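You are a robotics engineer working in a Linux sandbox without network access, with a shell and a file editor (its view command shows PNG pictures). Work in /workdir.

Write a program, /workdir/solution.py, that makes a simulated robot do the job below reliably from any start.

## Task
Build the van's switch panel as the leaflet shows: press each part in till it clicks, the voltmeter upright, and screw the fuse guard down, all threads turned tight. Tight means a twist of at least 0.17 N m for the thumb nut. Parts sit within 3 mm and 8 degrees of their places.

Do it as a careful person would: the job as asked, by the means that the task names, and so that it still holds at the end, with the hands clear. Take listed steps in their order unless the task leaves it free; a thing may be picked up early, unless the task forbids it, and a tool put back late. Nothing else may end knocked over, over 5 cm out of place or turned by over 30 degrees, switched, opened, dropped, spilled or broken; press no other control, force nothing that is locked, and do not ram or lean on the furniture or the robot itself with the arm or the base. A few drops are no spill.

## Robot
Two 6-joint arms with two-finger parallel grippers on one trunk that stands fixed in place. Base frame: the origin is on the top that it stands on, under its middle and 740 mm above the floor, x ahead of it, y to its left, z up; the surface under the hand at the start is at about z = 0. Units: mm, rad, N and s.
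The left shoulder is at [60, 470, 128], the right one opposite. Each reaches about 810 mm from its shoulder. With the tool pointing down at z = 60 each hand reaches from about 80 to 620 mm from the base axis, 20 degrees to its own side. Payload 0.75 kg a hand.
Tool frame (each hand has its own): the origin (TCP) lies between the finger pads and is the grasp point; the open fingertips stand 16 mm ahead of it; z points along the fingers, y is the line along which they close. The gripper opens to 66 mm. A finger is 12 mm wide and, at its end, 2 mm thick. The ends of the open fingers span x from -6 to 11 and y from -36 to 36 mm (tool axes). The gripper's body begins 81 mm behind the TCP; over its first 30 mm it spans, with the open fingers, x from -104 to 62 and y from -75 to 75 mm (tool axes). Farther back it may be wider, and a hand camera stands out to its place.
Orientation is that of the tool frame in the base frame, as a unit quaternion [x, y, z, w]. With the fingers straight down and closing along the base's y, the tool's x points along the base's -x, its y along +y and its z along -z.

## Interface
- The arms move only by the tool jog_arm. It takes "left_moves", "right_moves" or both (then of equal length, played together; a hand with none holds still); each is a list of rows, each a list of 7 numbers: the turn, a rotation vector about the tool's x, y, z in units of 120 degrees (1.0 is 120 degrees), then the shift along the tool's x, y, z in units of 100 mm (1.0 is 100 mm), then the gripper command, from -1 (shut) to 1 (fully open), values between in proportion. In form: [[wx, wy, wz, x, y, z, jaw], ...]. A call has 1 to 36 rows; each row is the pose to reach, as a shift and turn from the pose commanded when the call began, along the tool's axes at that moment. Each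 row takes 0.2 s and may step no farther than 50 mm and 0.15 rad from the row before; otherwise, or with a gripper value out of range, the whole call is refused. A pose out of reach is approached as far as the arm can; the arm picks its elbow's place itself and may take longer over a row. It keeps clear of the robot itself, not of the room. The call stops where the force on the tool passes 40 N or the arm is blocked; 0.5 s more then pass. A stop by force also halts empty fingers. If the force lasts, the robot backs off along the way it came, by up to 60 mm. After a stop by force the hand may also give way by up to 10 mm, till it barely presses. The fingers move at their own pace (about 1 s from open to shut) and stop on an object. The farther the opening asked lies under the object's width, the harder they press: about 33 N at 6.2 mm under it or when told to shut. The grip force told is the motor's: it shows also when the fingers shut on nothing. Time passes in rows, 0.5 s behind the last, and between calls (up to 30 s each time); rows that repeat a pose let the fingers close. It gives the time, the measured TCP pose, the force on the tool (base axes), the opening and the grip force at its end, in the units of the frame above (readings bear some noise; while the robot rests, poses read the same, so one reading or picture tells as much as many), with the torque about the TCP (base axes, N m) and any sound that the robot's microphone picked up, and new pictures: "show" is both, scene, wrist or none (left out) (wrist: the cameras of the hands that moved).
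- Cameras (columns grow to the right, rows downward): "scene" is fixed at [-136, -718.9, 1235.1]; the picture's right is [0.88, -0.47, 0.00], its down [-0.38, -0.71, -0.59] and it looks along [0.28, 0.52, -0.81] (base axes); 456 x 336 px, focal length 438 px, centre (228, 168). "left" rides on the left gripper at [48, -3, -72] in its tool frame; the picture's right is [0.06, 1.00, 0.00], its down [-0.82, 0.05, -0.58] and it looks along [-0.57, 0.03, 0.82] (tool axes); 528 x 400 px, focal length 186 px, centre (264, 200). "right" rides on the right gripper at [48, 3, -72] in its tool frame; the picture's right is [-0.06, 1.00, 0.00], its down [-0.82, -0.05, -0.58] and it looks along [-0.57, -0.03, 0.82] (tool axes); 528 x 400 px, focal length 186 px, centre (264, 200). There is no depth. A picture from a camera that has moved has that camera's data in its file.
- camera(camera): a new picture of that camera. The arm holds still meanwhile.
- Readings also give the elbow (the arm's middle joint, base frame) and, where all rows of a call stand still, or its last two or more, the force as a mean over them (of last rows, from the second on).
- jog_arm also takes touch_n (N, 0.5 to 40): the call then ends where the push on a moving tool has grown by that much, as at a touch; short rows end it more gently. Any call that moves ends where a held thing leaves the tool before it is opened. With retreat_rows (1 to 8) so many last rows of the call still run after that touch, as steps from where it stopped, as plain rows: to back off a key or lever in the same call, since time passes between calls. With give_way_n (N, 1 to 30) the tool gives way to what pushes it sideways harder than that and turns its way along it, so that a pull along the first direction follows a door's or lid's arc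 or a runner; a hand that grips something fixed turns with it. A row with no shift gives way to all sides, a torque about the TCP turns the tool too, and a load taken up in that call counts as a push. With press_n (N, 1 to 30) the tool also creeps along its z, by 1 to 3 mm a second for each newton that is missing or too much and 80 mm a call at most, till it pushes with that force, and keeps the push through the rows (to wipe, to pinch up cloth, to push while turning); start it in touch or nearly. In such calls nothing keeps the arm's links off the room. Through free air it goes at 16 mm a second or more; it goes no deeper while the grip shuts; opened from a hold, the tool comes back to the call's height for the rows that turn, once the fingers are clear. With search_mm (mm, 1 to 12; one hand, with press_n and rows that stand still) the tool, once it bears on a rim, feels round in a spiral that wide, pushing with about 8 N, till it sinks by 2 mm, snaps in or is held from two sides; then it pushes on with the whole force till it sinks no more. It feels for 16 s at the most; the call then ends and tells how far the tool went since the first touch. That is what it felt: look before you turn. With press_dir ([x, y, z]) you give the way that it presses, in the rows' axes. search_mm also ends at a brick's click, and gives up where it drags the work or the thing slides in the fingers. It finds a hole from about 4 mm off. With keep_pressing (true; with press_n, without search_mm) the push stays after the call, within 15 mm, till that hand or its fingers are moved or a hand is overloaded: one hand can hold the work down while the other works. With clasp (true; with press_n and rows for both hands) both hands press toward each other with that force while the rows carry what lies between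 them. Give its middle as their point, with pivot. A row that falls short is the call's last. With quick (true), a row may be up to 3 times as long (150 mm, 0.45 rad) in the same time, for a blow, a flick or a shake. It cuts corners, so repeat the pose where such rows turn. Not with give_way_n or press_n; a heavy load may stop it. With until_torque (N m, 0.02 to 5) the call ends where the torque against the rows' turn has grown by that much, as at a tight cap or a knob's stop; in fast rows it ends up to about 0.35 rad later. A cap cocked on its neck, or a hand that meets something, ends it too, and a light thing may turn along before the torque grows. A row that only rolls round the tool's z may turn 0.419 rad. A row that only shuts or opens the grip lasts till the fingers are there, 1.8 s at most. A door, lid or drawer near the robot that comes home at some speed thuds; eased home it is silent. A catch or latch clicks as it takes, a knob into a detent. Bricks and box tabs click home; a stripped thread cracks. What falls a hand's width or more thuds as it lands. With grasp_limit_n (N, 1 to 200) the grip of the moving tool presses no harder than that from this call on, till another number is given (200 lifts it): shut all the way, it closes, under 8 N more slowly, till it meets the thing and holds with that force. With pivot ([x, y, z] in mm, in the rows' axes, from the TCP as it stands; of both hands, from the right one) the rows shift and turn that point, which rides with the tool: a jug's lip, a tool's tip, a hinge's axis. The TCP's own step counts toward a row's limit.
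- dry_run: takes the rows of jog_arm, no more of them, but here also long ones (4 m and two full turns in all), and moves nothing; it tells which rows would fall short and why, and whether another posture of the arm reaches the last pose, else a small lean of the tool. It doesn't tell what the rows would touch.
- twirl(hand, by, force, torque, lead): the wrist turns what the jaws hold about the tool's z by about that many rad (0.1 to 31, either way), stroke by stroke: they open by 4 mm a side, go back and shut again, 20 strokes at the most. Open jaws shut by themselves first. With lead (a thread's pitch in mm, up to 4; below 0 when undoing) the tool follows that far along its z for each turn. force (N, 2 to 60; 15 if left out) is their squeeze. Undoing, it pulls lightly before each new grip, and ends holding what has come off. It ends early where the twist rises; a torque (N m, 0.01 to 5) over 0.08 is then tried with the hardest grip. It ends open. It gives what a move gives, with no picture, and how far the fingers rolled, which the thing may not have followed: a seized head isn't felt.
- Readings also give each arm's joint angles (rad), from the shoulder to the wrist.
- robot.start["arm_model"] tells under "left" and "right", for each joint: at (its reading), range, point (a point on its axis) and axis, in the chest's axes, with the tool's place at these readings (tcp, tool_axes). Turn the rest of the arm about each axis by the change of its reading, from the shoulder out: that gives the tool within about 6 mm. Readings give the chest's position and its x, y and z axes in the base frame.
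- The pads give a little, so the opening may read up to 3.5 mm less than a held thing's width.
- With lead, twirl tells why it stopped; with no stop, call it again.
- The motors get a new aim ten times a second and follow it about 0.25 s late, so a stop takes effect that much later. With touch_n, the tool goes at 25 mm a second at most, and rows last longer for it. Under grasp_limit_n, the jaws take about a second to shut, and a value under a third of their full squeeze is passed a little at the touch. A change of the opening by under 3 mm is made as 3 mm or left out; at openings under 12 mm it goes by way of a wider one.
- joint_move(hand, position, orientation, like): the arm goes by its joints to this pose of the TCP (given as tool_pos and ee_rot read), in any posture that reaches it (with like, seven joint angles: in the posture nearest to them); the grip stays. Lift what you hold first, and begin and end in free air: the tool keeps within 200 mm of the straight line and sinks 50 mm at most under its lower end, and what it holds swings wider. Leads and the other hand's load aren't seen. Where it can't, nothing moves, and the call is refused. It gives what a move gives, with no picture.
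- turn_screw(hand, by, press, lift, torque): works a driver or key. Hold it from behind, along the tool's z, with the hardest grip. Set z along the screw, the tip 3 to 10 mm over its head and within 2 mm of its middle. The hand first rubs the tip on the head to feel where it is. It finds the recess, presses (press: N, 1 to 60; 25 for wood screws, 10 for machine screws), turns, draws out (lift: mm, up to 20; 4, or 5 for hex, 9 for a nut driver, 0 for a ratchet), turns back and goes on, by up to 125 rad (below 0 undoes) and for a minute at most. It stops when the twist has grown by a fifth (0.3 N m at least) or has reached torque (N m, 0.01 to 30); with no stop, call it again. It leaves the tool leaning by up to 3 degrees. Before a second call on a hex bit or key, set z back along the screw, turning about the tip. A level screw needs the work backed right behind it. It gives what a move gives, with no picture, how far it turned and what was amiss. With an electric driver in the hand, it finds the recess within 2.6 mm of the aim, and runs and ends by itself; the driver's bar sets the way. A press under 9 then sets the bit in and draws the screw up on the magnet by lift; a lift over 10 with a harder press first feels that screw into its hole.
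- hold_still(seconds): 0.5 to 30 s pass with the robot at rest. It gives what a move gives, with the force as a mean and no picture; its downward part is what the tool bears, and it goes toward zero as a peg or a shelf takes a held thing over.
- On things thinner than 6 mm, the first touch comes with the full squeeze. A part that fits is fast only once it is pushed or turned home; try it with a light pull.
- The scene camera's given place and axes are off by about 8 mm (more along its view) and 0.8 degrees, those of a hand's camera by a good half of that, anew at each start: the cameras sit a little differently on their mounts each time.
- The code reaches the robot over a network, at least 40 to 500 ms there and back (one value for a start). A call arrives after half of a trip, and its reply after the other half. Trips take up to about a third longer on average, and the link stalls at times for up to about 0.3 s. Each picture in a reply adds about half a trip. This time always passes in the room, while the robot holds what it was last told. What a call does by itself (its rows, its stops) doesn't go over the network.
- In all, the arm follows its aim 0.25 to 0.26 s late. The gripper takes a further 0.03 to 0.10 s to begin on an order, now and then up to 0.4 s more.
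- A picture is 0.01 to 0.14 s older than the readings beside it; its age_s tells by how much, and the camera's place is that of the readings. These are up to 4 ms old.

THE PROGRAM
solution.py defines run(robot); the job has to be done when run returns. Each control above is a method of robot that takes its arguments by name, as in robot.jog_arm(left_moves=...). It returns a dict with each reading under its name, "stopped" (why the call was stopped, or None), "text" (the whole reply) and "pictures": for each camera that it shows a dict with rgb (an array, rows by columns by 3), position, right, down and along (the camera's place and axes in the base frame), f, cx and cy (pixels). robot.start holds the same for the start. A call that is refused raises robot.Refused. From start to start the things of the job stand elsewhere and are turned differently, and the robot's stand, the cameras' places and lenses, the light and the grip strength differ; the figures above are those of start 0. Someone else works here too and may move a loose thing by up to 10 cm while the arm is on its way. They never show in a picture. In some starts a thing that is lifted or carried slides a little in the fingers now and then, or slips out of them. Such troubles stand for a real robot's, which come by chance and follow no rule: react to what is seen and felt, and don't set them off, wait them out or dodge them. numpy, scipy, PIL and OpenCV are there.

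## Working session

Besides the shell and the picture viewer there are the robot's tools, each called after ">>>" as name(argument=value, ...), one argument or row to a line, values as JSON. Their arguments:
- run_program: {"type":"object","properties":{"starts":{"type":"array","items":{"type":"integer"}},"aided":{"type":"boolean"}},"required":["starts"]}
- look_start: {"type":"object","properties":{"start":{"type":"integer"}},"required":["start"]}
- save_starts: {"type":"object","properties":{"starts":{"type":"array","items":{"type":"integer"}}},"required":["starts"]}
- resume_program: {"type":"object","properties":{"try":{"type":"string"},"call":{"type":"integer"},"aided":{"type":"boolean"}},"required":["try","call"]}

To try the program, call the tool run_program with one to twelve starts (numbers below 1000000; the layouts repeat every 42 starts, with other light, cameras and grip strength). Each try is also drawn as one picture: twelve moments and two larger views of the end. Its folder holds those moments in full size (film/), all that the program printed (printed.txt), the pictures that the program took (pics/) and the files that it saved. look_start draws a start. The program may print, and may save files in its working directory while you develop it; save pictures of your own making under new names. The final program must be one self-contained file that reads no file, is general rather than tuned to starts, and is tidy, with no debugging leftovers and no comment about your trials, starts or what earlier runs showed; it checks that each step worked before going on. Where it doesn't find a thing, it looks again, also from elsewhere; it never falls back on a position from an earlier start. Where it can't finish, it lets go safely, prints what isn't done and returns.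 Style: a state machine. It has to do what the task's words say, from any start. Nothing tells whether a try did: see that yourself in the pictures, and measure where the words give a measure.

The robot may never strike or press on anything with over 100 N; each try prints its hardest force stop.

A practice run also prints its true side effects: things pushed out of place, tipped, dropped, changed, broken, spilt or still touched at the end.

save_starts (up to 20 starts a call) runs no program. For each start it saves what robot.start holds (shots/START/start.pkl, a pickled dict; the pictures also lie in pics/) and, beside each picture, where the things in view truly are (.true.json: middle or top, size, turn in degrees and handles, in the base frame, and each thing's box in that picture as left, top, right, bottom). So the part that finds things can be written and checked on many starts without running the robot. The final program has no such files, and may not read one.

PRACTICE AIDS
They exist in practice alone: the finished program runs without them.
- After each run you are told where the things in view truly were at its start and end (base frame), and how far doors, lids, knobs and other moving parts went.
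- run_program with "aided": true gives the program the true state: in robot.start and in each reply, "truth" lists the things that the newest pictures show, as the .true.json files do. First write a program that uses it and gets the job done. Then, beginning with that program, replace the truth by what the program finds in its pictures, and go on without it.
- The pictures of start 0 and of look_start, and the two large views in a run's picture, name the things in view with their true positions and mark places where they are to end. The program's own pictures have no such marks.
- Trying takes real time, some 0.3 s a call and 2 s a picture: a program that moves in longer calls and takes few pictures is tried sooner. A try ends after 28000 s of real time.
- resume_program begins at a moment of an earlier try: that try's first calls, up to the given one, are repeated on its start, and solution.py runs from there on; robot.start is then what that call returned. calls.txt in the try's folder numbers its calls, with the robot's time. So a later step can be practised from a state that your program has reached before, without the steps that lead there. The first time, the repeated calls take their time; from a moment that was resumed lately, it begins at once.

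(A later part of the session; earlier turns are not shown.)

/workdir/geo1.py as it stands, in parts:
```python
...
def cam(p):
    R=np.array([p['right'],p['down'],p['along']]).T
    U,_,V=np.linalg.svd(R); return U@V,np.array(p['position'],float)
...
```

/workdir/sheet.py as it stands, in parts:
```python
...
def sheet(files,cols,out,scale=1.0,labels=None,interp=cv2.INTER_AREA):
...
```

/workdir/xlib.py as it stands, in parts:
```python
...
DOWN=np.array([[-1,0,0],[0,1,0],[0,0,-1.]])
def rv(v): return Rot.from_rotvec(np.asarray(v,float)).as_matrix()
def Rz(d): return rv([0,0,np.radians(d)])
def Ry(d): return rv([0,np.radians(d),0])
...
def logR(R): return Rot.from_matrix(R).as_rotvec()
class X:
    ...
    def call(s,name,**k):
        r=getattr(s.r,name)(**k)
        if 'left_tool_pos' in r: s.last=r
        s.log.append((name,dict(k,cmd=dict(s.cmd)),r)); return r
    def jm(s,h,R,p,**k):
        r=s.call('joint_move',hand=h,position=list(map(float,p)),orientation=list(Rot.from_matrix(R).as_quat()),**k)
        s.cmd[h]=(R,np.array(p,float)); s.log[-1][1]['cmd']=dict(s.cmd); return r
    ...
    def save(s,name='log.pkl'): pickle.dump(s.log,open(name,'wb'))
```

View /workdir/view/a.png

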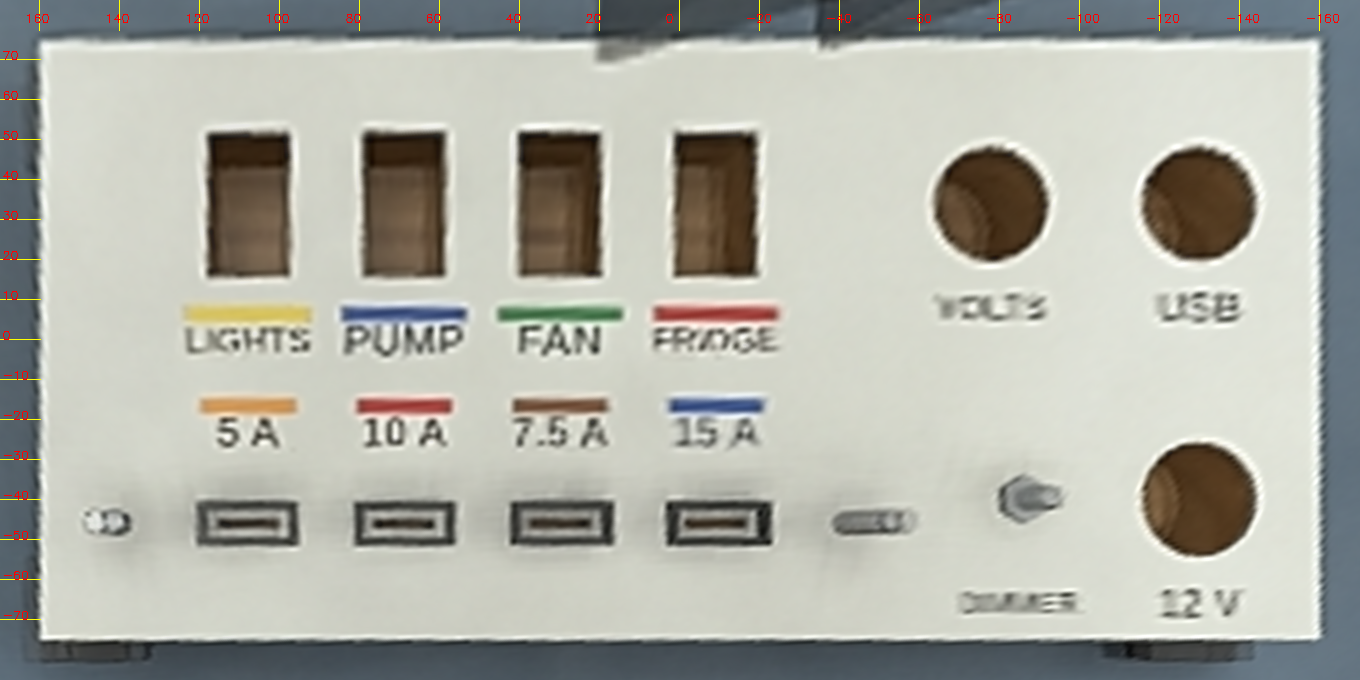

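```bash
cd /workdir
cat > kin.py <<'E'
import numpy as np
from xlib import rv,logR
SIDE={'left':1,'right':-1}
LO=np.array([-3.05433,-1.81514,0.03491,-3.05433,-1.8326,-3.05433]); HI=np.array([3.05433,1.22173,3.10669,3.05433,2.19911,3.05433])
R0=np.array([[0,0,1],[0,1,0],[-1,0,0.]])
def rx(a): c,s=np.cos(a),np.sin(a); return np.array([[1,0,0],[0,c,-s],[0,s,c]])
def ry(a): c,s=np.cos(a),np.sin(a); return np.array([[c,0,s],[0,1,0],[-s,0,c]])
def rz(a): c,s=np.cos(a),np.sin(a); return np.array([[c,-s,0],[s,c,0],[0,0,1]])
TOOL=199.7
def chain(h,q):
    m=-SIDE[h]; sh=np.array([60,470*SIDE[h],128.])
    A=rz(m*q[0]); B=A@ry(q[1]); el=sh+B@[60,0,300]; C=A@ry(q[1]+q[2]-np.pi/2); w=el+C@[300,0,0]
    D=C@rx(m*q[3]); E=D@ry(q[4]); R=E@rx(m*q[5])@R0; p=w+TOOL*R[:,2]
    axes=np.array([m*A[:,2],A[:,1],A[:,1],m*C[:,0],D[:,1],m*E[:,0]]); pts=np.array([sh,sh,el,w,w,w])
    return R,p,axes,pts
def fk(h,q): return chain(h,q)[:2]
def ik(h,R,p):
    m=-SIDE[h]; w=np.array(p)-TOOL*R[:,2]-[60,470*SIDE[h],128.]
    a=np.arctan2(w[1],w[0]); r=np.hypot(w[0],w[1]); d=np.hypot(r,w[2]); L=np.hypot(60,300)
    if d>L+300-.5: return []
    up=np.arctan2(w[2],r)+np.arccos((L*L+d*d-9e4)/(2*L*d)); q2=np.pi/2-up-np.arctan2(60,300)
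    pitch=-np.arctan2(w[2]-L*np.sin(up),r-L*np.cos(up)); q3=pitch-q2+np.pi/2
    M=(rz(a)@ry(pitch)).T@R@R0.T; out=[]
    for s in(1,-1):
        q5=s*np.arccos(np.clip(M[0,0],-1,1)); q4=np.arctan2(s*M[1,0],-s*M[2,0]); q6=np.arctan2(s*M[0,1],s*M[0,2])
        q=np.array([m*a,q2,q3,m*q4,q5,m*q6])
        if (q>LO).all() and (q<HI).all(): out.append(q)
    return out
def joints(r,h): return np.delete(np.array(r[h+'_joint angles'],float),2)
if __name__=='__main__':
    import pickle
    from scipy.spatial.transform import Rotation as Rot
    for n,k,r in pickle.load(open('runs/005_start0/log.pkl','rb')):
        for h in SIDE:
            q=joints(r,h); R,p=fk(h,q); Rm=Rot.from_quat(r[h+'_ee_rot']).as_matrix()
            c=k['cmd'][h] if k else (R,p)
            print(h[0],(p-r[h+'_tool_pos']).round(1),np.degrees(logR(R.T@Rm)).round(1),'cmd-q',np.degrees(ik(h,*c)[0]-q).round(1),end=' | ')
        print()
E
python3 kin.py
cat > solution.py <<'E'
import sys,os
sys.path.insert(0,'/workdir')
from xlib import *
import kin
def run(robot):
    x=X(robot)
    cy=[t['centre'][1] for t in robot.start['truth'] if t['name']=='switch console'][0]
    rng=np.random.default_rng(3)
    x.jm('right',DOWN,[250,-400,240]); x.jm('left',DOWN,[250,400,240])
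    for h in('left','right'):
        s=kin.SIDE[h]; n=0; qp=kin.joints(x.last,h)
        while n<30:
            yaw=rng.uniform(-170,170); tilt=rng.choice([0,0,25,45]); az=rng.uniform(-180,180)
            R=Rz(az)@Ry(tilt)@Rz(-az)@Rz(yaw)@DOWN
            if R[2,0]>0.3: continue
            aim=np.array([340+rng.uniform(-40,40),cy+s*rng.uniform(0,150),52])
            dist=rng.uniform(90,200)
            d=R@[-.25,0,.97]; p=aim-d*dist+R@[-20,0,0]
            if p[2]<135 or p[0]>440: continue
            qs=[q for q in kin.ik(h,R,p) if q[4]>.25 and abs(q[3])<1.7 and q[2]>.5]
            if not qs or (p+R@[-104,0,-90])[0]>500: continue
            q=qs[0]
            if np.abs(q-qp).max()>2: continue
            path=[kin.fk(h,qp+(q-qp)*t) for t in np.linspace(0,1,int(np.abs(q-qp).max()/.06)+6)[1:]]
            if min(P[2] for _,P in path)<120 or max(P[0] for _,P in path)>470: continue
            while path:
                part,path=path[:34],path[34:]
                R0,p0=x.cmd[h]
                rows=[list(logR(R0.T@a)/np.radians(120))+list(R0.T@(b-p0)/100)+[1] for a,b in part]
                x.cmd[h]=part[-1]
                r=x.call('jog_arm',**{h+'_moves':rows+[rows[-1]]*2},show='none' if path else 'wrist')
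                if r['stopped']: print(r['stopped'])
            qp=q; n+=1
        x.jm(h,DOWN,[250,400*s,240])
    x.save()
E
```

```text
l [ 0.6 -0.1  0.2] [-0.2  0.   0. ] cmd-q [ 0. -0.  0. -0. -0.  0.] | r [0.3 0.3 0.3] [0.1 0.1 0.1] cmd-q [ 0. -0.  0. -0.  0.  0.] | 
l [0.5 0.1 0.2] [-0.   0.  -0.1] cmd-q [ 0.1  0.  -0.   0.   0.2  0. ] | r [0.2 0.  0. ] [ 0.1 -0.1  0. ] cmd-q [-0.2 -0.9  0.2 -0.1  0.  -0.2] | 
l [ 0.3 -0.2 -0.9] [ 0.   0.  -0.1] cmd-q [-0.1  0.4  0.5 -1.  -0.   0.3] | r [0.3 0.1 0.3] [ 0.  -0.   0.1] cmd-q [-0.2 -0.8  0.  -0.1  0.  -0.1] | 
l [ 0.2 -0.5 -0.5] [-0.  -0.1  0. ] cmd-q [ 0.   0.7  0.6 -1.1  0.3  0.8] | r [0.4 0.2 0.4] [ 0.  -0.   0.1] cmd-q [-0.2 -0.8  0.  -0.1  0.  -0.1] | 
l [ 0.4 -0.1 -0.8] [ 0.1 -0.  -0.1] cmd-q [ 0.1  0.5 -0.7 -0.1 -0.  -0.3] | r [ 0.7 -0.1  0.5] [ 0. -0.  0.] cmd-q [-0.1 -0.8  0.  -0.1  0.  -0.1] | 
l [0.2 0.1 0.3] [ 0.  -0.  -0.1] cmd-q [ 0.1  0.5  0.5 -0.6 -0.1  0.4] | r [ 0.4 -0.2 -0. ] [-0.  -0.1  0. ] cmd-q [-0.1 -0.8 -0.1 -0.1  0.  -0.1] | 
l [ 0.  -0.6 -0. ] [ 0.1 -0.  -0. ] cmd-q [-0.5 -0.5  0.6 -0.1 -0.2 -0.5] | r [ 0.5 -0.   0.1] [ 0.1 -0.   0. ] cmd-q [-0.1 -0.8 -0.1 -0.1  0.  -0.1] | 
l [ 0.1 -0.4 -0.4] [ 0.1 -0.2 -0.1] cmd-q [-0.3  0.7 -1.   0.2  0.6 -0.2] | r [0.6 0.2 0.4] [ 0.1 -0.   0. ] cmd-q [-0.1 -0.8 -0.1 -0.1  0.  -0.1] | 
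l [-0.   0.1 -0.3] [ 0.  -0.1 -0.1] cmd-q [-0.1  0.7 -1.4 -0.1  0.4 -0. ] | r [ 0.1 -0.   0.2] [ 0.1 -0.   0. ] cmd-q [-0.1 -0.7 -0.2 -0.1  0.  -0.1] | 
l [-0.1 -0.2 -0.3] [-0.  -0.1 -0. ] cmd-q [-0.1  0.3 -1.   0.2  0.6 -0.2] | r [0.2 0.1 0.3] [ 0.1 -0.   0.1] cmd-q [-0.1 -0.7 -0.2 -0.1  0.  -0. ] | 
l [ 0.5 -0.   0.2] [ 0.1 -0.  -0. ] cmd-q [-0.  -0.3 -0.  -0.3  0.7 -0. ] | r [ 0.4 -0.   0.3] [ 0.1 -0.   0. ] cmd-q [-0.  -0.7 -0.2 -0.1  0.  -0. ] | 
l [ 0.5  0.2 -0.1] [ 0.1 -0.   0. ] cmd-q [-0.2  0.5 -0.5 -0.6 -0.3  0.1] | r [ 0.4 -0.   0.3] [ 0.1 -0.   0. ] cmd-q [-0.  -0.7 -0.2 -0.1  0.  -0. ] | 
l [ 0.3 -0.1  0.2] [ 0.1 -0.  -0.1] cmd-q [-0.7 -0.7  1.  -0.6 -0.4 -0.3] | r [0.4 0.1 0.4] [ 0.1 -0.   0. ] cmd-q [-0.  -0.7 -0.2 -0.1  0.  -0. ] | 
l [0.3 0.5 0. ] [ 0.1 -0.1 -0. ] cmd-q [ 0.6  0.1 -1.5 -0.6  0.7  0.6] | r [0.5 0.1 0.4] [ 0.1 -0.   0. ] cmd-q [-0.  -0.7 -0.2 -0.1  0.  -0. ] | 
l [ 0.3 -0.3  0.2] [ 0.  -0.1 -0. ] cmd-q [ 0.5  0.1 -1.2 -0.6  0.5  0.6] | r [ 0.2  0.1 -0.6] [-0.1 -0.1  0.1] cmd-q [ 0.5 -0.5 -0.9 -0.7  0.3  0.4] | 
l [ 0.2 -0.2 -0.1] [ 0.1 -0.1 -0. ] cmd-q [ 0.5  0.1 -1.2 -0.6  0.5  0.6] | r [ 0.5 -0.1  0. ] [ 0. -0.  0.] cmd-q [ 0.2 -0.6  0.3 -0.9 -0.   0.7] | 
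l [ 0.4 -0.2 -0.3] [ 0.1 -0.1 -0. ] cmd-q [ 0.5  0.1 -1.1 -0.6  0.5  0.6] | r [-0.   0.3 -0.2] [-0.  -0.1  0.1] cmd-q [ 0.1 -1.7  0.4 -0.3 -0.2 -0.4] | 
l [ 0.5 -0.3  0.3] [-0.   0.1 -0. ] cmd-q [ 0.5  0.2 -0.9 -0.6  0.5  0.6] | r [ 0.2  0.5 -0.2] [ 0.1 -0.1  0. ] cmd-q [-0.3 -0.2 -1.   0.2  0.2 -0.2] | 
l [ 0.4 -0.2  0.5] [-0. -0. -0.] cmd-q [ 0.5  0.2 -0.9 -0.6  0.5  0.6] | r [0.2 0.5 0.2] [ 0.1 -0.  -0.1] cmd-q [ 0.3  0.3 -1.5  0.  -0.   0.5] | 
l [ 0.3 -0.1  0.3] [-0. -0. -0.] cmd-q [ 0.5  0.2 -0.9 -0.6  0.5  0.6] | r [-0.1  0.6 -0. ] [-0.1 -0.1  0.1] cmd-q [-0.5 -1.1  0.   0.   0.  -0.2] | 
l [ 0.5 -0.1  0.3] [-0.1  0.  -0. ] cmd-q [ 0.5  0.2 -0.9 -0.6  0.5  0.6] | r [-0.2  0.2 -0.3] [-0.  -0.1  0. ] cmd-q [-0.4  0.1 -1.4  0.  -0.1 -0.6] | 
```

>>> run_program(
  starts=[0,1,4,10],
  aided=true,
)

```text
start 0: the program ran to its end; ended at 342 s after 69 calls; force stops 0; side effects: none; picture: runs/006_start0/film.png
truly, at the start (base frame, mm): fuse guard middle [406.0, -302.0, 18.0], turned 93.0 degrees; rocker module middle [180.0, 392.0, 17.0], turned 173.0 degrees; rocker module middle [196.0, 271.0, 21.0], turned -17.0 degrees; rocker module middle [175.0, 180.0, 16.0], turned -172.0 degrees; rocker module middle [374.0, 304.0, 21.0], turned 13.0 degrees; blade fuse middle [411.0, 255.0, 12.0], turned 69.0 degrees; blade fuse middle [434.0, 398.0, 12.0], turned 173.0 degrees; blade fuse middle [237.0, 407.0, 12.0], turned 142.0 degrees; blade fuse middle [320.0, 323.0, 12.0], turned 8.0 degrees; voltmeter middle [216.0, -268.0, 26.0], turned -161.0 degrees; charging module middle [503.0, -289.0, 17.0], turned -89.0 degrees; outlet module middle [199.0, -198.0, 26.0], turned 79.0 degrees; dimmer knob middle [326.0, -374.0, 17.0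], turned -8.0 degrees; thumb nut middle [345.0, -316.0, 16.0], turned 87.0 degrees; thumb nut middle [286.0, -456.0, 12.0], turned -33.0 degrees; switch console middle [340.0, -20.0, 45.0], turned -90.0 degrees
truly, at the end (base frame, mm): fuse guard middle [406.0, -302.0, 18.0], turned 93.0 degrees; rocker module middle [180.0, 392.0, 17.0], turned 173.0 degrees; rocker module middle [196.0, 271.0, 21.0], turned -17.0 degrees; rocker module middle [175.0, 180.0, 16.0], turned -172.0 degrees; rocker module middle [374.0, 304.0, 21.0], turned 13.0 degrees; voltmeter middle [216.0, -268.0, 26.0], turned -161.0 degrees; charging module middle [503.0, -289.0, 17.0], turned -89.0 degrees; outlet module middle [199.0, -198.0, 26.0], turned 79.0 degrees; dimmer knob middle [326.0, -374.0, 17.0], turned -8.0 degrees; thumb nut middle [345.0, -316.0, 16.0], turned 87.0 degrees; thumb nut middle [286.0, -456.0, 12.0], turned -33.0 degrees; orange t-shirt middle [398.0, -757.0, 32.0], its own corners (two of the hem, then the upper outer ends) [[337.0, -761.0, 2.0], [390.0, -755.0, 1.0], [431.0, -858.0, 1.0], [347.0, -682.0, 1.0]], the middle of its top edge [481.0, -766.0, 3.0], 18% lying open; switch console middle [340.0, -20.0, 45.0], turned -90.0 degrees

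start 1: the program ran to its end; ended at 342 s after 69 calls; force stops 0; side effects: none; picture: runs/006_start1/film.png
truly, at the start (base frame, mm): fuse guard middle [442.0, -312.0, 18.0], turned -86.0 degrees; rocker module middle [410.0, 210.0, 21.0], turned -28.0 degrees; rocker module middle [259.0, 283.0, 21.0], turned -152.0 degrees; rocker module middle [434.0, 378.0, 21.0], turned -58.0 degrees; rocker module middle [176.0, 376.0, 17.0], turned 167.0 degrees; blade fuse middle [306.0, 172.0, 12.0], turned 28.0 degrees; blade fuse middle [442.0, 280.0, 12.0], turned -68.0 degrees; blade fuse middle [384.0, 315.0, 12.0], turned 68.0 degrees; blade fuse middle [223.0, 102.0, 12.0], turned 82.0 degrees; voltmeter middle [346.0, -271.0, 26.0], turned -28.0 degrees; charging module middle [231.0, -81.0, 26.0], turned -173.0 degrees; outlet module middle [287.0, -392.0, 26.0], turned -21.0 degrees; dimmer knob middle [168.0, -293.0, 12.0], turned -88.0 degrees; thumb nut middle [244.0, -235.0, 16.0], turned 23.0 degrees; thumb nut middle [376.0, -456.0, 12.0], turned -7.0 degrees; switch console middle [340.0, -20.0, 45.0], turned -90.0 degrees
truly, at the end (base frame, mm): fuse guard middle [442.0, -312.0, 18.0], turned -86.0 degrees; rocker module middle [410.0, 210.0, 21.0], turned -28.0 degrees; rocker module middle [259.0, 283.0, 21.0], turned -152.0 degrees; rocker module middle [434.0, 378.0, 21.0], turned -58.0 degrees; rocker module middle [176.0, 376.0, 17.0], turned 167.0 degrees; blade fuse middle [306.0, 172.0, 12.0], turned 28.0 degrees; blade fuse middle [223.0, 102.0, 12.0], turned 82.0 degrees; voltmeter middle [346.0, -271.0, 26.0], turned -28.0 degrees; charging module middle [231.0, -81.0, 26.0], turned -173.0 degrees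; outlet module middle [287.0, -392.0, 26.0], turned -21.0 degrees; dimmer knob middle [168.0, -293.0, 12.0], turned -88.0 degrees; thumb nut middle [244.0, -235.0, 16.0], turned 23.0 degrees; thumb nut middle [376.0, -456.0, 12.0], turned -7.0 degrees; orange t-shirt middle [398.0, -757.0, 32.0], its own corners (two of the hem, then the upper outer ends) [[337.0, -761.0, 2.0], [390.0, -755.0, 1.0], [431.0, -858.0, 1.0], [347.0, -682.0, 1.0]], the middle of its top edge [481.0, -766.0, 3.0], 18% lying open; switch console middle [340.0, -20.0, 45.0], turned -90.0 degrees

start 4: the program ran to its end; ended at 366 s after 72 calls; force stops 0; side effects: none; picture: runs/006_start4/film.png
truly, at the start (base frame, mm): fuse guard middle [405.0, -280.0, 18.0], turned -88.0 degrees; rocker module middle [386.0, 335.0, 21.0], turned -3.0 degrees; rocker module middle [211.0, 272.0, 21.0], turned -50.0 degrees; rocker module middle [257.0, 344.0, 21.0], turned -13.0 degrees; rocker module middle [200.0, 41.0, 21.0], turned 45.0 degrees; blade fuse middle [417.0, 415.0, 12.0], turned -164.0 degrees; blade fuse middle [325.0, 445.0, 12.0], turned 10.0 degrees; blade fuse middle [283.0, 475.0, 10.0], turned -179.0 degrees; blade fuse middle [190.0, 466.0, 7.0], turned -179.0 degrees; voltmeter middle [225.0, -314.0, 26.0], turned 69.0 degrees; charging module middle [223.0, -394.0, 26.0], turned 42.0 degrees; outlet module middle [323.0, -212.0, 26.0], turned -151.0 degrees; dimmer knob middle [191.0, -173.0, 17.0], turned 135.0 degrees; thumb nut middle [461.0, -269.0, 16.0], turned -161.0 degrees; thumb nut middle [469.0, -320.0, 16.0], turned -131.0 degrees; switch console middle [340.0, 30.0, 45.0], turned -90.0 degrees
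truly, at the end (base frame, mm): fuse guard middle [405.0, -280.0, 18.0], turned -88.0 degrees; rocker module middle [386.0, 335.0, 21.0], turned -3.0 degrees; rocker module middle [211.0, 272.0, 21.0], turned -50.0 degrees; rocker module middle [257.0, 344.0, 21.0], turned -13.0 degrees; blade fuse middle [190.0, 466.0, 7.0], turned -179.0 degrees; voltmeter middle [225.0, -314.0, 26.0], turned 69.0 degrees; charging module middle [223.0, -394.0, 26.0], turned 42.0 degrees; outlet module middle [323.0, -212.0, 26.0], turned -151.0 degrees; dimmer knob middle [191.0, -173.0, 17.0], turned 135.0 degrees; thumb nut middle [461.0, -269.0, 16.0], turned -161.0 degrees; thumb nut middle [469.0, -320.0, 16.0], turned -131.0 degrees; orange t-shirt middle [398.0, -707.0, 32.0], its own corners (two of the hem, then the upper outer ends) [[337.0, -711.0, 2.0], [390.0, -705.0, 1.0], [431.0, -808.0, 1.0], [347.0, -632.0, 1.0]], the middle of its top edge [481.0, -716.0, 3.0], 18% lying open; switch console middle [340.0, 30.0, 45.0], turned -90.0 degrees; switch kit board middle [330.0, 30.0, 11.0], turned -90.0 degrees

start 10: the program ran to its end; ended at 338 s after 68 calls; force stops 0; side effects: none; picture: runs/006_start10/film.png
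truly, at the start (base frame, mm): fuse guard middle [368.0, -497.0, 18.0], turned 124.0 degrees; rocker module middle [229.0, -8.0, 21.0], turned -12.0 degrees; rocker module middle [192.0, 194.0, 20.0], turned 100.0 degrees; rocker module middle [433.0, 338.0, 21.0], turned -48.0 degrees; rocker module middle [213.0, 125.0, 21.0], turned 37.0 degrees; blade fuse middle [173.0, 24.0, 3.0], turned 119.0 degrees; blade fuse middle [375.0, 357.0, 12.0], turned -64.0 degrees; blade fuse middle [447.0, 255.0, 12.0], turned 32.0 degrees; blade fuse middle [222.0, 55.0, 12.0], turned -102.0 degrees; voltmeter middle [219.0, -72.0, 26.0], turned -174.0 degrees; charging module middle [206.0, -472.0, 26.0], turned -37.0 degrees; outlet module middle [210.0, -357.0, 26.0], turned 160.0 degrees; dimmer knob middle [264.0, -398.0, 17.0], turned 93.0 degrees; thumb nut middle [482.0, -350.0, 12.0], turned 94.0 degrees; thumb nut middle [235.0, -174.0, 16.0], turned -93.0 degrees; switch console middle [340.0, -70.0, 45.0], turned -90.0 degrees
truly, at the end (base frame, mm): fuse guard middle [368.0, -497.0, 18.0], turned 124.0 degrees; rocker module middle [229.0, -8.0, 21.0], turned -12.0 degrees; rocker module middle [192.0, 194.0, 20.0], turned 100.0 degrees; rocker module middle [213.0, 125.0, 21.0], turned 37.0 degrees; blade fuse middle [173.0, 24.0, 3.0], turned 119.0 degrees; blade fuse middle [447.0, 255.0, 12.0], turned 32.0 degrees; blade fuse middle [222.0, 55.0, 12.0], turned -102.0 degrees; voltmeter middle [219.0, -72.0, 26.0], turned -174.0 degrees; charging module middle [206.0, -472.0, 26.0], turned -37.0 degrees; outlet module middle [210.0, -357.0, 26.0], turned 160.0 degrees; dimmer knob middle [264.0, -398.0, 17.0], turned 93.0 degrees; thumb nut middle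 [482.0, -350.0, 12.0], turned 94.0 degrees; thumb nut middle [235.0, -174.0, 16.0], turned -93.0 degrees; switch console middle [340.0, -70.0, 45.0], turned -90.0 degrees; switch kit board middle [330.0, -70.0, 11.0], turned -90.0 degrees
```

```bash
cd /workdir; cat > con.py <<'E'
import cv2,numpy as np,pickle
from xlib import rv,logR
from geo1 import cam
COLS=(108,69,30,-9)
def rect(x,y,lx,ly,sign,step=3,z=0):
    out=[]
    for (nx,ny) in((1,0),(-1,0),(0,1),(0,-1)):
        L=ly if nx else lx; n=max(1,int((L-2)/step))
        for t in (np.arange(n)+.5)/n*(L-2)-(L-2)/2:
            out.append([x+nx*lx/2+abs(ny)*t,y+ny*ly/2+abs(nx)*t,z,sign*nx,sign*ny,0])
    return out
def circ(x,y,d,sign,n=28): return [[x+d/2*np.cos(a),y+d/2*np.sin(a),0,sign*np.cos(a),sign*np.sin(a),0] for a in np.arange(n)*2*np.pi/n]
def model():
    G={'face':rect(0,0,150,320,-1,5)}
    for i,y in enumerate(COLS):
        G[f'hole{i}']=rect(34,y,36.5,21,1); G[f'bar{i}']=rect(6.3,y,3.5,31.5,1); G[f'fbar{i}']=rect(-16.6,y,3.5,24,1)
    for n,(x,y) in dict(v=(34,-78),u=(34,-130),o=(-40,-130)).items(): G[n]=circ(x,y,29,1)
    return G
G=model(); E=np.array(sum(G.values(),[]),float); NAME=np.array(sum([[k]*len(v) for k,v in G.items()],[]))
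def sample(im,uv):
    sh=uv.shape[:-1]; m=(uv.reshape(-1,2)-.5).astype(np.float32); n=len(m); pad=(-n)%1000
    m=np.vstack([m,np.zeros((pad,2),np.float32)]).reshape(-1,1000,2)
    o=cv2.remap(im,m,None,cv2.INTER_LINEAR,borderMode=cv2.BORDER_REPLICATE)
    return o.reshape(-1,*im.shape[2:])[:n].reshape(*sh,*im.shape[2:])
def free(rgb):
    m=(cv2.GaussianBlur(rgb,(0,0),1).max(2)<105).astype(np.uint8); m[:150]=0
    n,l=cv2.connectedComponents(m); k=np.isin(l,[v for v in (l[380,30],l[380,500],l[240,60],l[240,470]) if v])
    k=cv2.dilate(k.astype(np.uint8),np.ones((7,7))); k[:2]=k[-2:]=1;k[:,:2]=k[:,-2:]=1; return (1-k).astype(np.float32)
def pr(q,f): return np.stack([264+f*q[...,0]/q[...,2],200+f*q[...,1]/q[...,2]],-1)
def coarse(w,ok,R,c,f,O):
    gx,gy=np.meshgrid(np.arange(-90,91,6.),np.arange(-175,176,6.)); P=np.c_[gx.ravel(),gy.ravel(),0*gx.ravel()]
    v=((abs(P[:,0])<75)&(abs(P[:,1])<160))*1.
    for y in COLS:
        v[(abs(P[:,0]-34)<18)&(abs(P[:,1]-y)<10.5)]=-.3; v[(abs(P[:,0]+46)<6)&(abs(P[:,1]-y)<12.5)]=0
    for x,y in((34,-78),(34,-130),(-40,-130)): v[np.hypot(P[:,0]-x,P[:,1]-y)<14.5]=-.3
    q=(P+O-c)@R; b=cv2.GaussianBlur(w,(0,0),2); best=(-9,None)
    k=q[:,2]>30; q=q[k]; v=v[k]
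    for roll in np.radians(np.arange(-7.5,8,2.5)):
      for a in np.radians(np.arange(-9,9.1,1.5)):
        Ds=np.array([rv([a,bb,roll]) for bb in np.radians(np.arange(-9,9.1,1.5))])
        uv=pr(q@Ds,f); m=sample(ok,uv); s=sample(b,uv); n=m.sum(1,keepdims=True)+1e-6
        s0=s-(s*m).sum(1,keepdims=True)/n; v0=v-(v*m).sum(1,keepdims=True)/n
        sc=(s0*v0*m).sum(1)/np.sqrt((s0*s0*m).sum(1)*(v0*v0*m).sum(1)+1e-6); i=sc.argmax()
        if sc[i]>best[0]: best=(sc[i],Ds[i])
    return R@best[1],best[0]
def match(w,ok,R,c,f,P,N,rng):
    q=(P-c)@R; uv=pr(q,f); T=np.cross(N,[0,0,1])@R; t=pr(q+T*.1,f)-uv; t/=np.linalg.norm(t,axis=1,keepdims=True)
    n=np.c_[-t[:,1],t[:,0]]; n*=np.sign(((pr(q+N@R*.1,f)-uv)*n).sum(1))[:,None]
    s=np.arange(-rng-1,rng+1.01,.5); L=uv[:,None]+s[None,:,None]*n[:,None]
    v=(sample(w,L+t[:,None])+sample(w,L)+sample(w,L-t[:,None]))/3; d=v[:,4:]-v[:,:-4]; s=s[2:-2]
    k=(d*np.exp(-.5*(s/rng)**2)).argmax(1).clip(1,len(s)-2); i=np.arange(len(k)); a,b,cc=d[i,k-1],d[i,k],d[i,k+1]
    off=s[k]+.5*np.clip(.5*(a-cc)/np.minimum(a-2*b+cc,-1e-6),-1,1)
    good=(b>25)&(sample(ok,L).min(1)>.99)&(q[:,2]>20)&(b>=a)&(b>=cc)
    return uv+off[:,None]*n,n,good
def track(p,O,R=None,c=None):
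    f=p['f']; w=p['rgb'].min(2).astype(np.float32); ok=free(p['rgb']); sc=None
    if R is None:
        R,c=cam(p); R,sc=coarse(w,ok,R,c,f,O)
    P=E[:,:3]+O
    for rng in(10,8,6,4,3,2,2):
        z,n,g=match(w,ok,R,c,f,P,E[:,3:],rng)
        for it in range(4):
            q=(P[g]-c)@R; r=((z[g]-pr(q,f))*n[g]).sum(1)
            dq=np.c_[n[g]*f/q[:,2:],-(n[g]*q[:,:2]).sum(1)*f/q[:,2]**2]
            J=np.c_[np.cross(dq,q),-dq]; wt=1/(1+(r/(rng/5))**2)**2
            H=J.T@(J*wt[:,None]); dx=np.linalg.solve(H+np.diag([100,100,100,.01,.01,.01]),J.T@(wt*r))
            c=c+R@dx[3:]; R=R@rv(dx[:3])
    return dict(R=R,c=c,H=H,n=int((abs(r)<.6).sum()),tot=int(g.sum()),rms=np.sqrt((wt*r*r).sum()/wt.sum()),sc=sc,z=z,nn=n,g=g)
if __name__=='__main__':
    import sys
    from sheet import sheet
    for run in sys.argv[1:]:
        log=pickle.load(open(f'runs/{run}/log.pkl','rb')); cy=[t['centre'][1] for t in log[0][2]['truth'] if t['name']=='switch console'][0]
        O=np.array([340,cy,52.]); out=[]; ims=[]
        for nm,k,r in log:
            for h,p in r.get('pictures',{}).items():
                if h=='scene': continue
                t=track(p,O); t.update(h=h,r={a:b for a,b in r.items() if a not in('pictures','truth')},p={a:b for a,b in p.items() if a!='rgb'},O=O,cmd=k and k['cmd'][h]); out.append(t)
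                im=p['rgb'][:260,:,::-1].copy()
                for u in pr((E[:,:3]+O-t['c'])@t['R'],p['f']): cv2.circle(im,tuple(int(v) for v in np.clip(u,-99,999)),1,(255,0,255),-1)
                ims.append(im)
        pickle.dump(out,open(f'runs/{run}/track.pkl','wb'))
        print(run,[(t['n'],round(t['n']/t['tot'],2)) for t in out][:20],np.median([t['rms'] for t in out]))
        sheet(ims[::3][:20],4,'view/a.png',.75)
E
time python3 con.py 006_start1 006_start4 006_start10 006_start0
```

```text
006_start1 [(324, 0.9), (413, 0.91), (289, 0.94), (396, 0.91), (403, 0.91), (338, 0.98), (345, 0.87), (401, 0.91), (391, 0.88), (333, 0.9), (373, 0.9), (355, 0.94), (307, 0.94), (279, 0.9), (393, 0.9), (345, 0.88), (348, 0.92), (218, 0.95), (357, 0.92), (321, 0.86)] 0.16170738050439742
006_start4 [(396, 0.9), (445, 1.0), (374, 1.0), (480, 1.0), (404, 1.0), (420, 1.0), (319, 1.0), (344, 0.99), (408, 0.99), (437, 1.0), (307, 1.0), (414, 1.0), (281, 0.99), (376, 1.0), (280, 1.0), (394, 1.0), (446, 1.0), (401, 0.98), (383, 1.0), (362, 1.0)] 0.15236251769108516
006_start10 [(375, 0.9), (309, 0.94), (260, 0.92), (373, 0.83), (246, 0.87), (333, 0.88), (364, 0.83), (295, 0.93), (362, 0.85), (288, 0.83), (281, 0.95), (182, 0.93), (140, 0.91), (266, 0.87), (165, 0.93), (234, 0.86), (360, 0.89), (294, 0.89), (271, 0.89), (286, 0.84)] 0.15908826436668083
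006_start0 [(258, 0.92), (453, 0.94), (328, 0.99), (427, 0.96), (463, 0.94), (368, 0.99), (386, 0.93), (426, 0.95), (433, 0.93), (365, 0.97), (415, 0.95), (389, 1.0), (314, 1.0), (344, 0.99), (461, 0.94), (360, 0.91), (367, 0.99), (222, 1.0), (377, 0.98), (380, 0.98)] 0.1601115604936737
real	0m18.992s
user	0m18.740s
sys	0m0.453s
```

View /workdir/view/a.png

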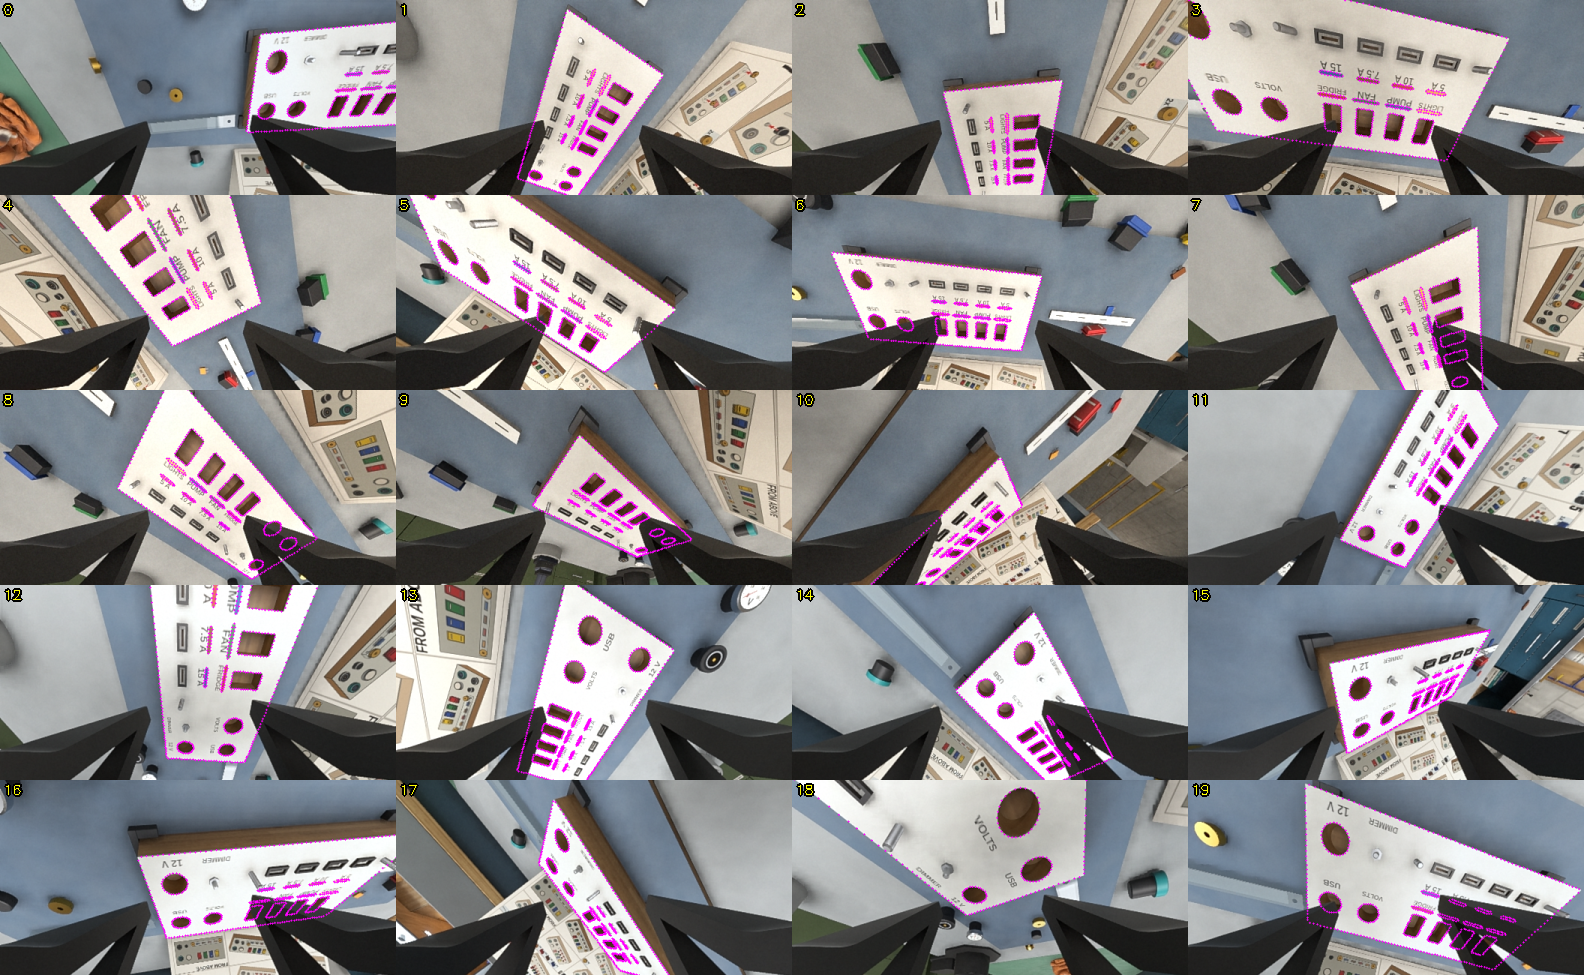

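```bash
cd /workdir; cat > cal1.py <<'E'
import pickle,numpy as np,kin,con
from con import *
from scipy.optimize import least_squares
from scipy.spatial.transform import Rotation as Rot
np.set_printoptions(linewidth=200,suppress=True,precision=2)
runs=['006_start0','006_start1','006_start4','006_start10']
D={r:pickle.load(open(f'runs/{r}/track.pkl','rb')) for r in runs}
# geometry residuals in mm along the edge normal
acc={}
for r in runs:
  for t in D[r]:
    P=E[:,:3]+t['O']; f=t['p']['f']; u=pr((P-t['c'])@t['R'],f); u2=pr((P+E[:,3:]*.1-t['c'])@t['R'],f)
    s=((u2-u)*t['nn']).sum(1)/.1; e=((t['z']-u)*t['nn']).sum(1)
    for i in np.where(t['g']&(s>.9))[0]: acc.setdefault((NAME[i],int(round(E[i,3]*.51)),int(round(E[i,4]*.51))),[]).append(e[i]/s[i])
for k in sorted(acc):
    if k[1] or k[2]: print(k[0],k[1:],round(np.median(acc[k]),2),end='; ')
print()
for r in runs:
  for h in('left','right'):
    T=[t for t in D[r] if t['h']==h]
    X=[]
    for t in T:
        Rm=Rot.from_quat(t['r'][h+'_ee_rot']).as_matrix(); pm=np.array(t['r'][h+'_tool_pos']); Rc,c=cam(t['p'])
        X.append((kin.joints(t['r'],h),Rm,pm,Rm.T@Rc,Rm.T@(c-pm),t['R'],t['c']))
    print(r,h,'mount',np.mean([x[4] for x in X],0),np.std([x[4] for x in X],0), 'f',T[0]['p']['f'])
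    def res(v,mode):
        out=[]
        for q,Rm,pm,Rk,ck,Rt,ct in X:
            R,p,ax,pt=kin.chain(h,q); dq=v[:6].copy()
            if mode>=1:
                g=np.array([0,0,-1.]); el=pt[2]; w=pt[3]
                tq=lambda i,P,m:ax[i]@np.cross(P-pt[i],g*m)/1000
                hand=p-R[:,2]*120
                dq[1]+=v[15]*(tq(1,(pt[1]+el)/2,8)+tq(1,(el+w)/2,8)+tq(1,hand,9)); dq[2]+=v[16]*(tq(2,(el+w)/2,8)+tq(2,hand,9))
                dq[3]+=v[17]*tq(3,hand,9); dq[4]+=v[18]*tq(4,hand,9)
            R2,p2=kin.fk(h,q+np.radians(dq)); dR=R2@R.T; p2=pm+p2-p; R2=dR@Rm
            Rc=R2@rv(np.radians(v[6:9]))@Rk; c=p2+R2@(ck+v[9:12])+v[12:15]
            out.append(np.r_[np.degrees(logR(Rc.T@Rt))*2,ct-c])
        return np.r_[np.ravel(out),v*.02]
    for mode in(0,1):
        s=least_squares(res,np.zeros(19),args=(mode,),loss='soft_l1')
        print('  dq',s.x[:6],'camrot',s.x[6:9],'campos',s.x[9:12],'O',s.x[12:15],'flex',s.x[15:],'rms',s.fun[:-19].reshape(-1,6).std(0)/[2,2,2,1,1,1])
E
python3 cal1.py
```

```text
bar0 (-1, 0) -0.11; bar0 (0, -1) 0.05; bar0 (0, 1) 0.02; bar0 (1, 0) 0.02; bar1 (-1, 0) -0.37; bar1 (0, -1) -0.3; bar1 (0, 1) -0.28; bar1 (1, 0) -0.12; bar2 (-1, 0) -0.24; bar2 (0, -1) -0.15; bar2 (0, 1) -0.11; bar2 (1, 0) -0.06; bar3 (-1, 0) -0.17; bar3 (0, -1) -0.19; bar3 (0, 1) -0.14; bar3 (1, 0) -0.1; face (-1, 0) -0.01; face (0, -1) -0.0; face (0, 1) 0.01; face (1, 0) -0.03; fbar0 (-1, 0) -0.04; fbar0 (0, -1) -0.03; fbar0 (0, 1) -0.09; fbar0 (1, 0) -0.05; fbar1 (-1, 0) -0.15; fbar1 (0, -1) -0.13; fbar1 (0, 1) -0.12; fbar1 (1, 0) -0.14; fbar2 (-1, 0) -0.15; fbar2 (0, -1) -0.13; fbar2 (0, 1) -0.09; fbar2 (1, 0) -0.12; fbar3 (-1, 0) -0.24; fbar3 (0, -1) -0.23; fbar3 (0, 1) -0.15; fbar3 (1, 0) -0.17; hole0 (-1, 0) -0.02; hole0 (0, -1) -0.1; hole0 (0, 1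) -0.34; hole0 (1, 0) -0.38; hole1 (-1, 0) -0.03; hole1 (0, -1) -0.13; hole1 (0, 1) -0.26; hole1 (1, 0) -0.4; hole2 (-1, 0) -0.03; hole2 (0, -1) -0.19; hole2 (0, 1) -0.18; hole2 (1, 0) -0.45; hole3 (-1, 0) -0.04; hole3 (0, -1) -0.18; hole3 (0, 1) -0.15; hole3 (1, 0) -0.46; o (-1, 0) -0.49; o (0, -1) -0.55; o (0, 1) -0.1; o (1, 0) -0.35; u (-1, 0) -0.1; u (0, -1) -0.49; u (0, 1) -0.14; u (1, 0) -0.54; v (-1, 0) -0.13; v (0, -1) -0.4; v (0, 1) -0.28; v (1, 0) -0.58; 
006_start0 left mount [ 47.37  -3.46 -72.55] [1.13 0.77 0.25] f 186.3
  dq [-0.19 -0.35  0.03  0.79 -0.63  4.66] camrot [-0.09  0.48  2.84] campos [-1.33  2.89  1.1 ] O [-1.13  2.27 -3.75] flex [0. 0. 0. 0.] rms [0.07 0.07 0.05 0.27 0.33 0.33]
  dq [-0.19 -0.42 -0.03  0.8  -0.61  4.47] camrot [-0.09  0.48  2.64] campos [-1.33  2.74  1.04] O [-1.05  2.18 -3.97] flex [ 0.01  0.02 -0.01 -0.03] rms [0.07 0.07 0.05 0.27 0.33 0.33]
006_start0 right mount [ 47.79   3.15 -71.6 ] [0.7  0.64 0.33] f 186.3
  dq [ 0.21 -0.08  0.06 -0.77  0.46  5.04] camrot [-0.01  0.02 -4.15] campos [-5.25 -4.05  5.35] O [ 1.32  0.74 -2.22] flex [0. 0. 0. 0.] rms [0.18 0.14 0.1  0.69 0.53 0.62]
  dq [ 0.22 -0.44  0.41 -0.79  0.52  2.26] camrot [ 0.    0.03 -1.36] campos [-5.27 -1.97  5.39] O [ 1.76  1.27 -2.87] flex [ 0.03 -0.07  0.26 -0.07] rms [0.17 0.14 0.11 0.67 0.54 0.6 ]
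006_start1 left mount [ 47.08  -2.3  -72.54] [1.   0.92 0.34] f 186.3
  dq [ 1.23 -0.33  0.17 -3.74 -1.03 -4.29] camrot [ 0.01 -0.05 -0.38] campos [ 2.94 -6.46 -6.46] O [-4.1  -3.22 -6.59] flex [0. 0. 0. 0.] rms [0.09 0.08 0.09 0.42 0.35 0.46]
  dq [ 1.2  -0.36  1.53 -3.74 -1.   -3.46] camrot [ 0.01 -0.06  0.49] campos [ 3.04 -5.65 -6.67] O [-4.2 -3.6 -7.1] flex [-0.   -0.35  0.15 -0.16] rms [0.1  0.09 0.08 0.39 0.34 0.45]
006_start1 right mount [ 47.54   2.45 -71.6 ] [0.73 0.65 0.25] f 186.3
  dq [  0.46  -0.4    0.26  -1.23   1.34 -25.68] camrot [ 0.17  0.51 24.78] campos [-8.01 19.28 -0.67] O [ 5.76  2.37 -1.69] flex [0. 0. 0. 0.] rms [0.24 0.16 0.08 0.84 0.81 0.68]
  dq [  0.49  -0.47  -2.45  -1.24   1.27 -23.31] camrot [ 0.19  0.51 22.43] campos [-7.1  17.71 -0.28] O [ 5.97  2.21 -0.94] flex [ 0.01  0.72  0.58 -0.32] rms [0.24 0.15 0.1  0.87 0.75 0.59]
006_start4 left mount [ 47.57  -3.46 -72.64] [1.13 0.8  0.23] f 186.3
  dq [-0.16 -0.45  0.34  0.51 -0.71  4.8 ] camrot [-0.13  0.19  7.64] campos [-3.51 10.31  6.65] O [-0.23  1.04 -3.89] flex [0. 0. 0. 0.] rms [0.1  0.04 0.04 0.4  0.25 0.24]
  dq [-0.12 -0.77  1.69  0.5  -0.63  2.78] camrot [-0.12  0.2   5.57] campos [-3.28  8.73  6.72] O [ 0.49  0.59 -4.69] flex [ 0.02 -0.33  0.13  0.06] rms [0.1  0.05 0.05 0.37 0.25 0.21]
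006_start4 right mount [ 47.4    3.28 -71.61] [0.7  0.68 0.32] f 186.3
  dq [-0.08 -0.15 -0.08  0.55 -0.66 -3.98] camrot [-0.13  0.26  6.13] campos [-0.61  4.38 -5.68] O [-1.94 -1.18 -3.91] flex [0. 0. 0. 0.] rms [0.16 0.16 0.16 0.65 0.55 0.61]
  dq [-0.1   0.09  1.79  0.56 -0.7  -3.38] camrot [-0.12  0.27  5.52] campos [-0.57  3.82 -5.82] O [-2.15 -1.29 -3.73] flex [-0.02 -0.49 -0.18 -0.44] rms [0.16 0.17 0.13 0.63 0.55 0.61]
006_start10 left mount [ 47.38  -2.52 -72.28] [0.73 0.88 0.28] f 186.3
  dq [-0.42 -0.14 -0.18  1.58  1.19 -2.78] camrot [-0.13 -0.21 -0.69] campos [ 2.78 -2.7  -2.58] O [ 2.34  2.1  -5.37] flex [0. 0. 0. 0.] rms [0.17 0.16 0.15 0.58 0.58 0.75]
  dq [-0.43 -0.27  0.72  1.57  1.22  1.26] camrot [-0.12 -0.22  3.36] campos [ 3.05  0.88 -2.67] O [ 2.41  1.68 -5.88] flex [ 0.01 -0.22  0.03  0.21] rms [0.17 0.16 0.15 0.58 0.56 0.75]
006_start10 right mount [ 47.6    2.55 -71.6 ] [0.56 0.54 0.29] f 186.3
  dq [ 0.81 -0.03 -0.07 -2.57  1.48 -8.01] camrot [-0.15  0.02  6.45] campos [-2.55  2.31  2.63] O [ 3.97  4.16 -2.03] flex [0. 0. 0. 0.] rms [0.16 0.12 0.09 0.72 0.47 0.39]
  dq [ 0.85 -0.35 -0.01 -2.58  1.55 -8.52] camrot [-0.15  0.02  7.  ] campos [-2.61  2.78  2.64] O [ 4.54  4.39 -2.67] flex [ 0.03 -0.    0.19  0.12] rms [0.16 0.12 0.08 0.73 0.45 0.36]
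```

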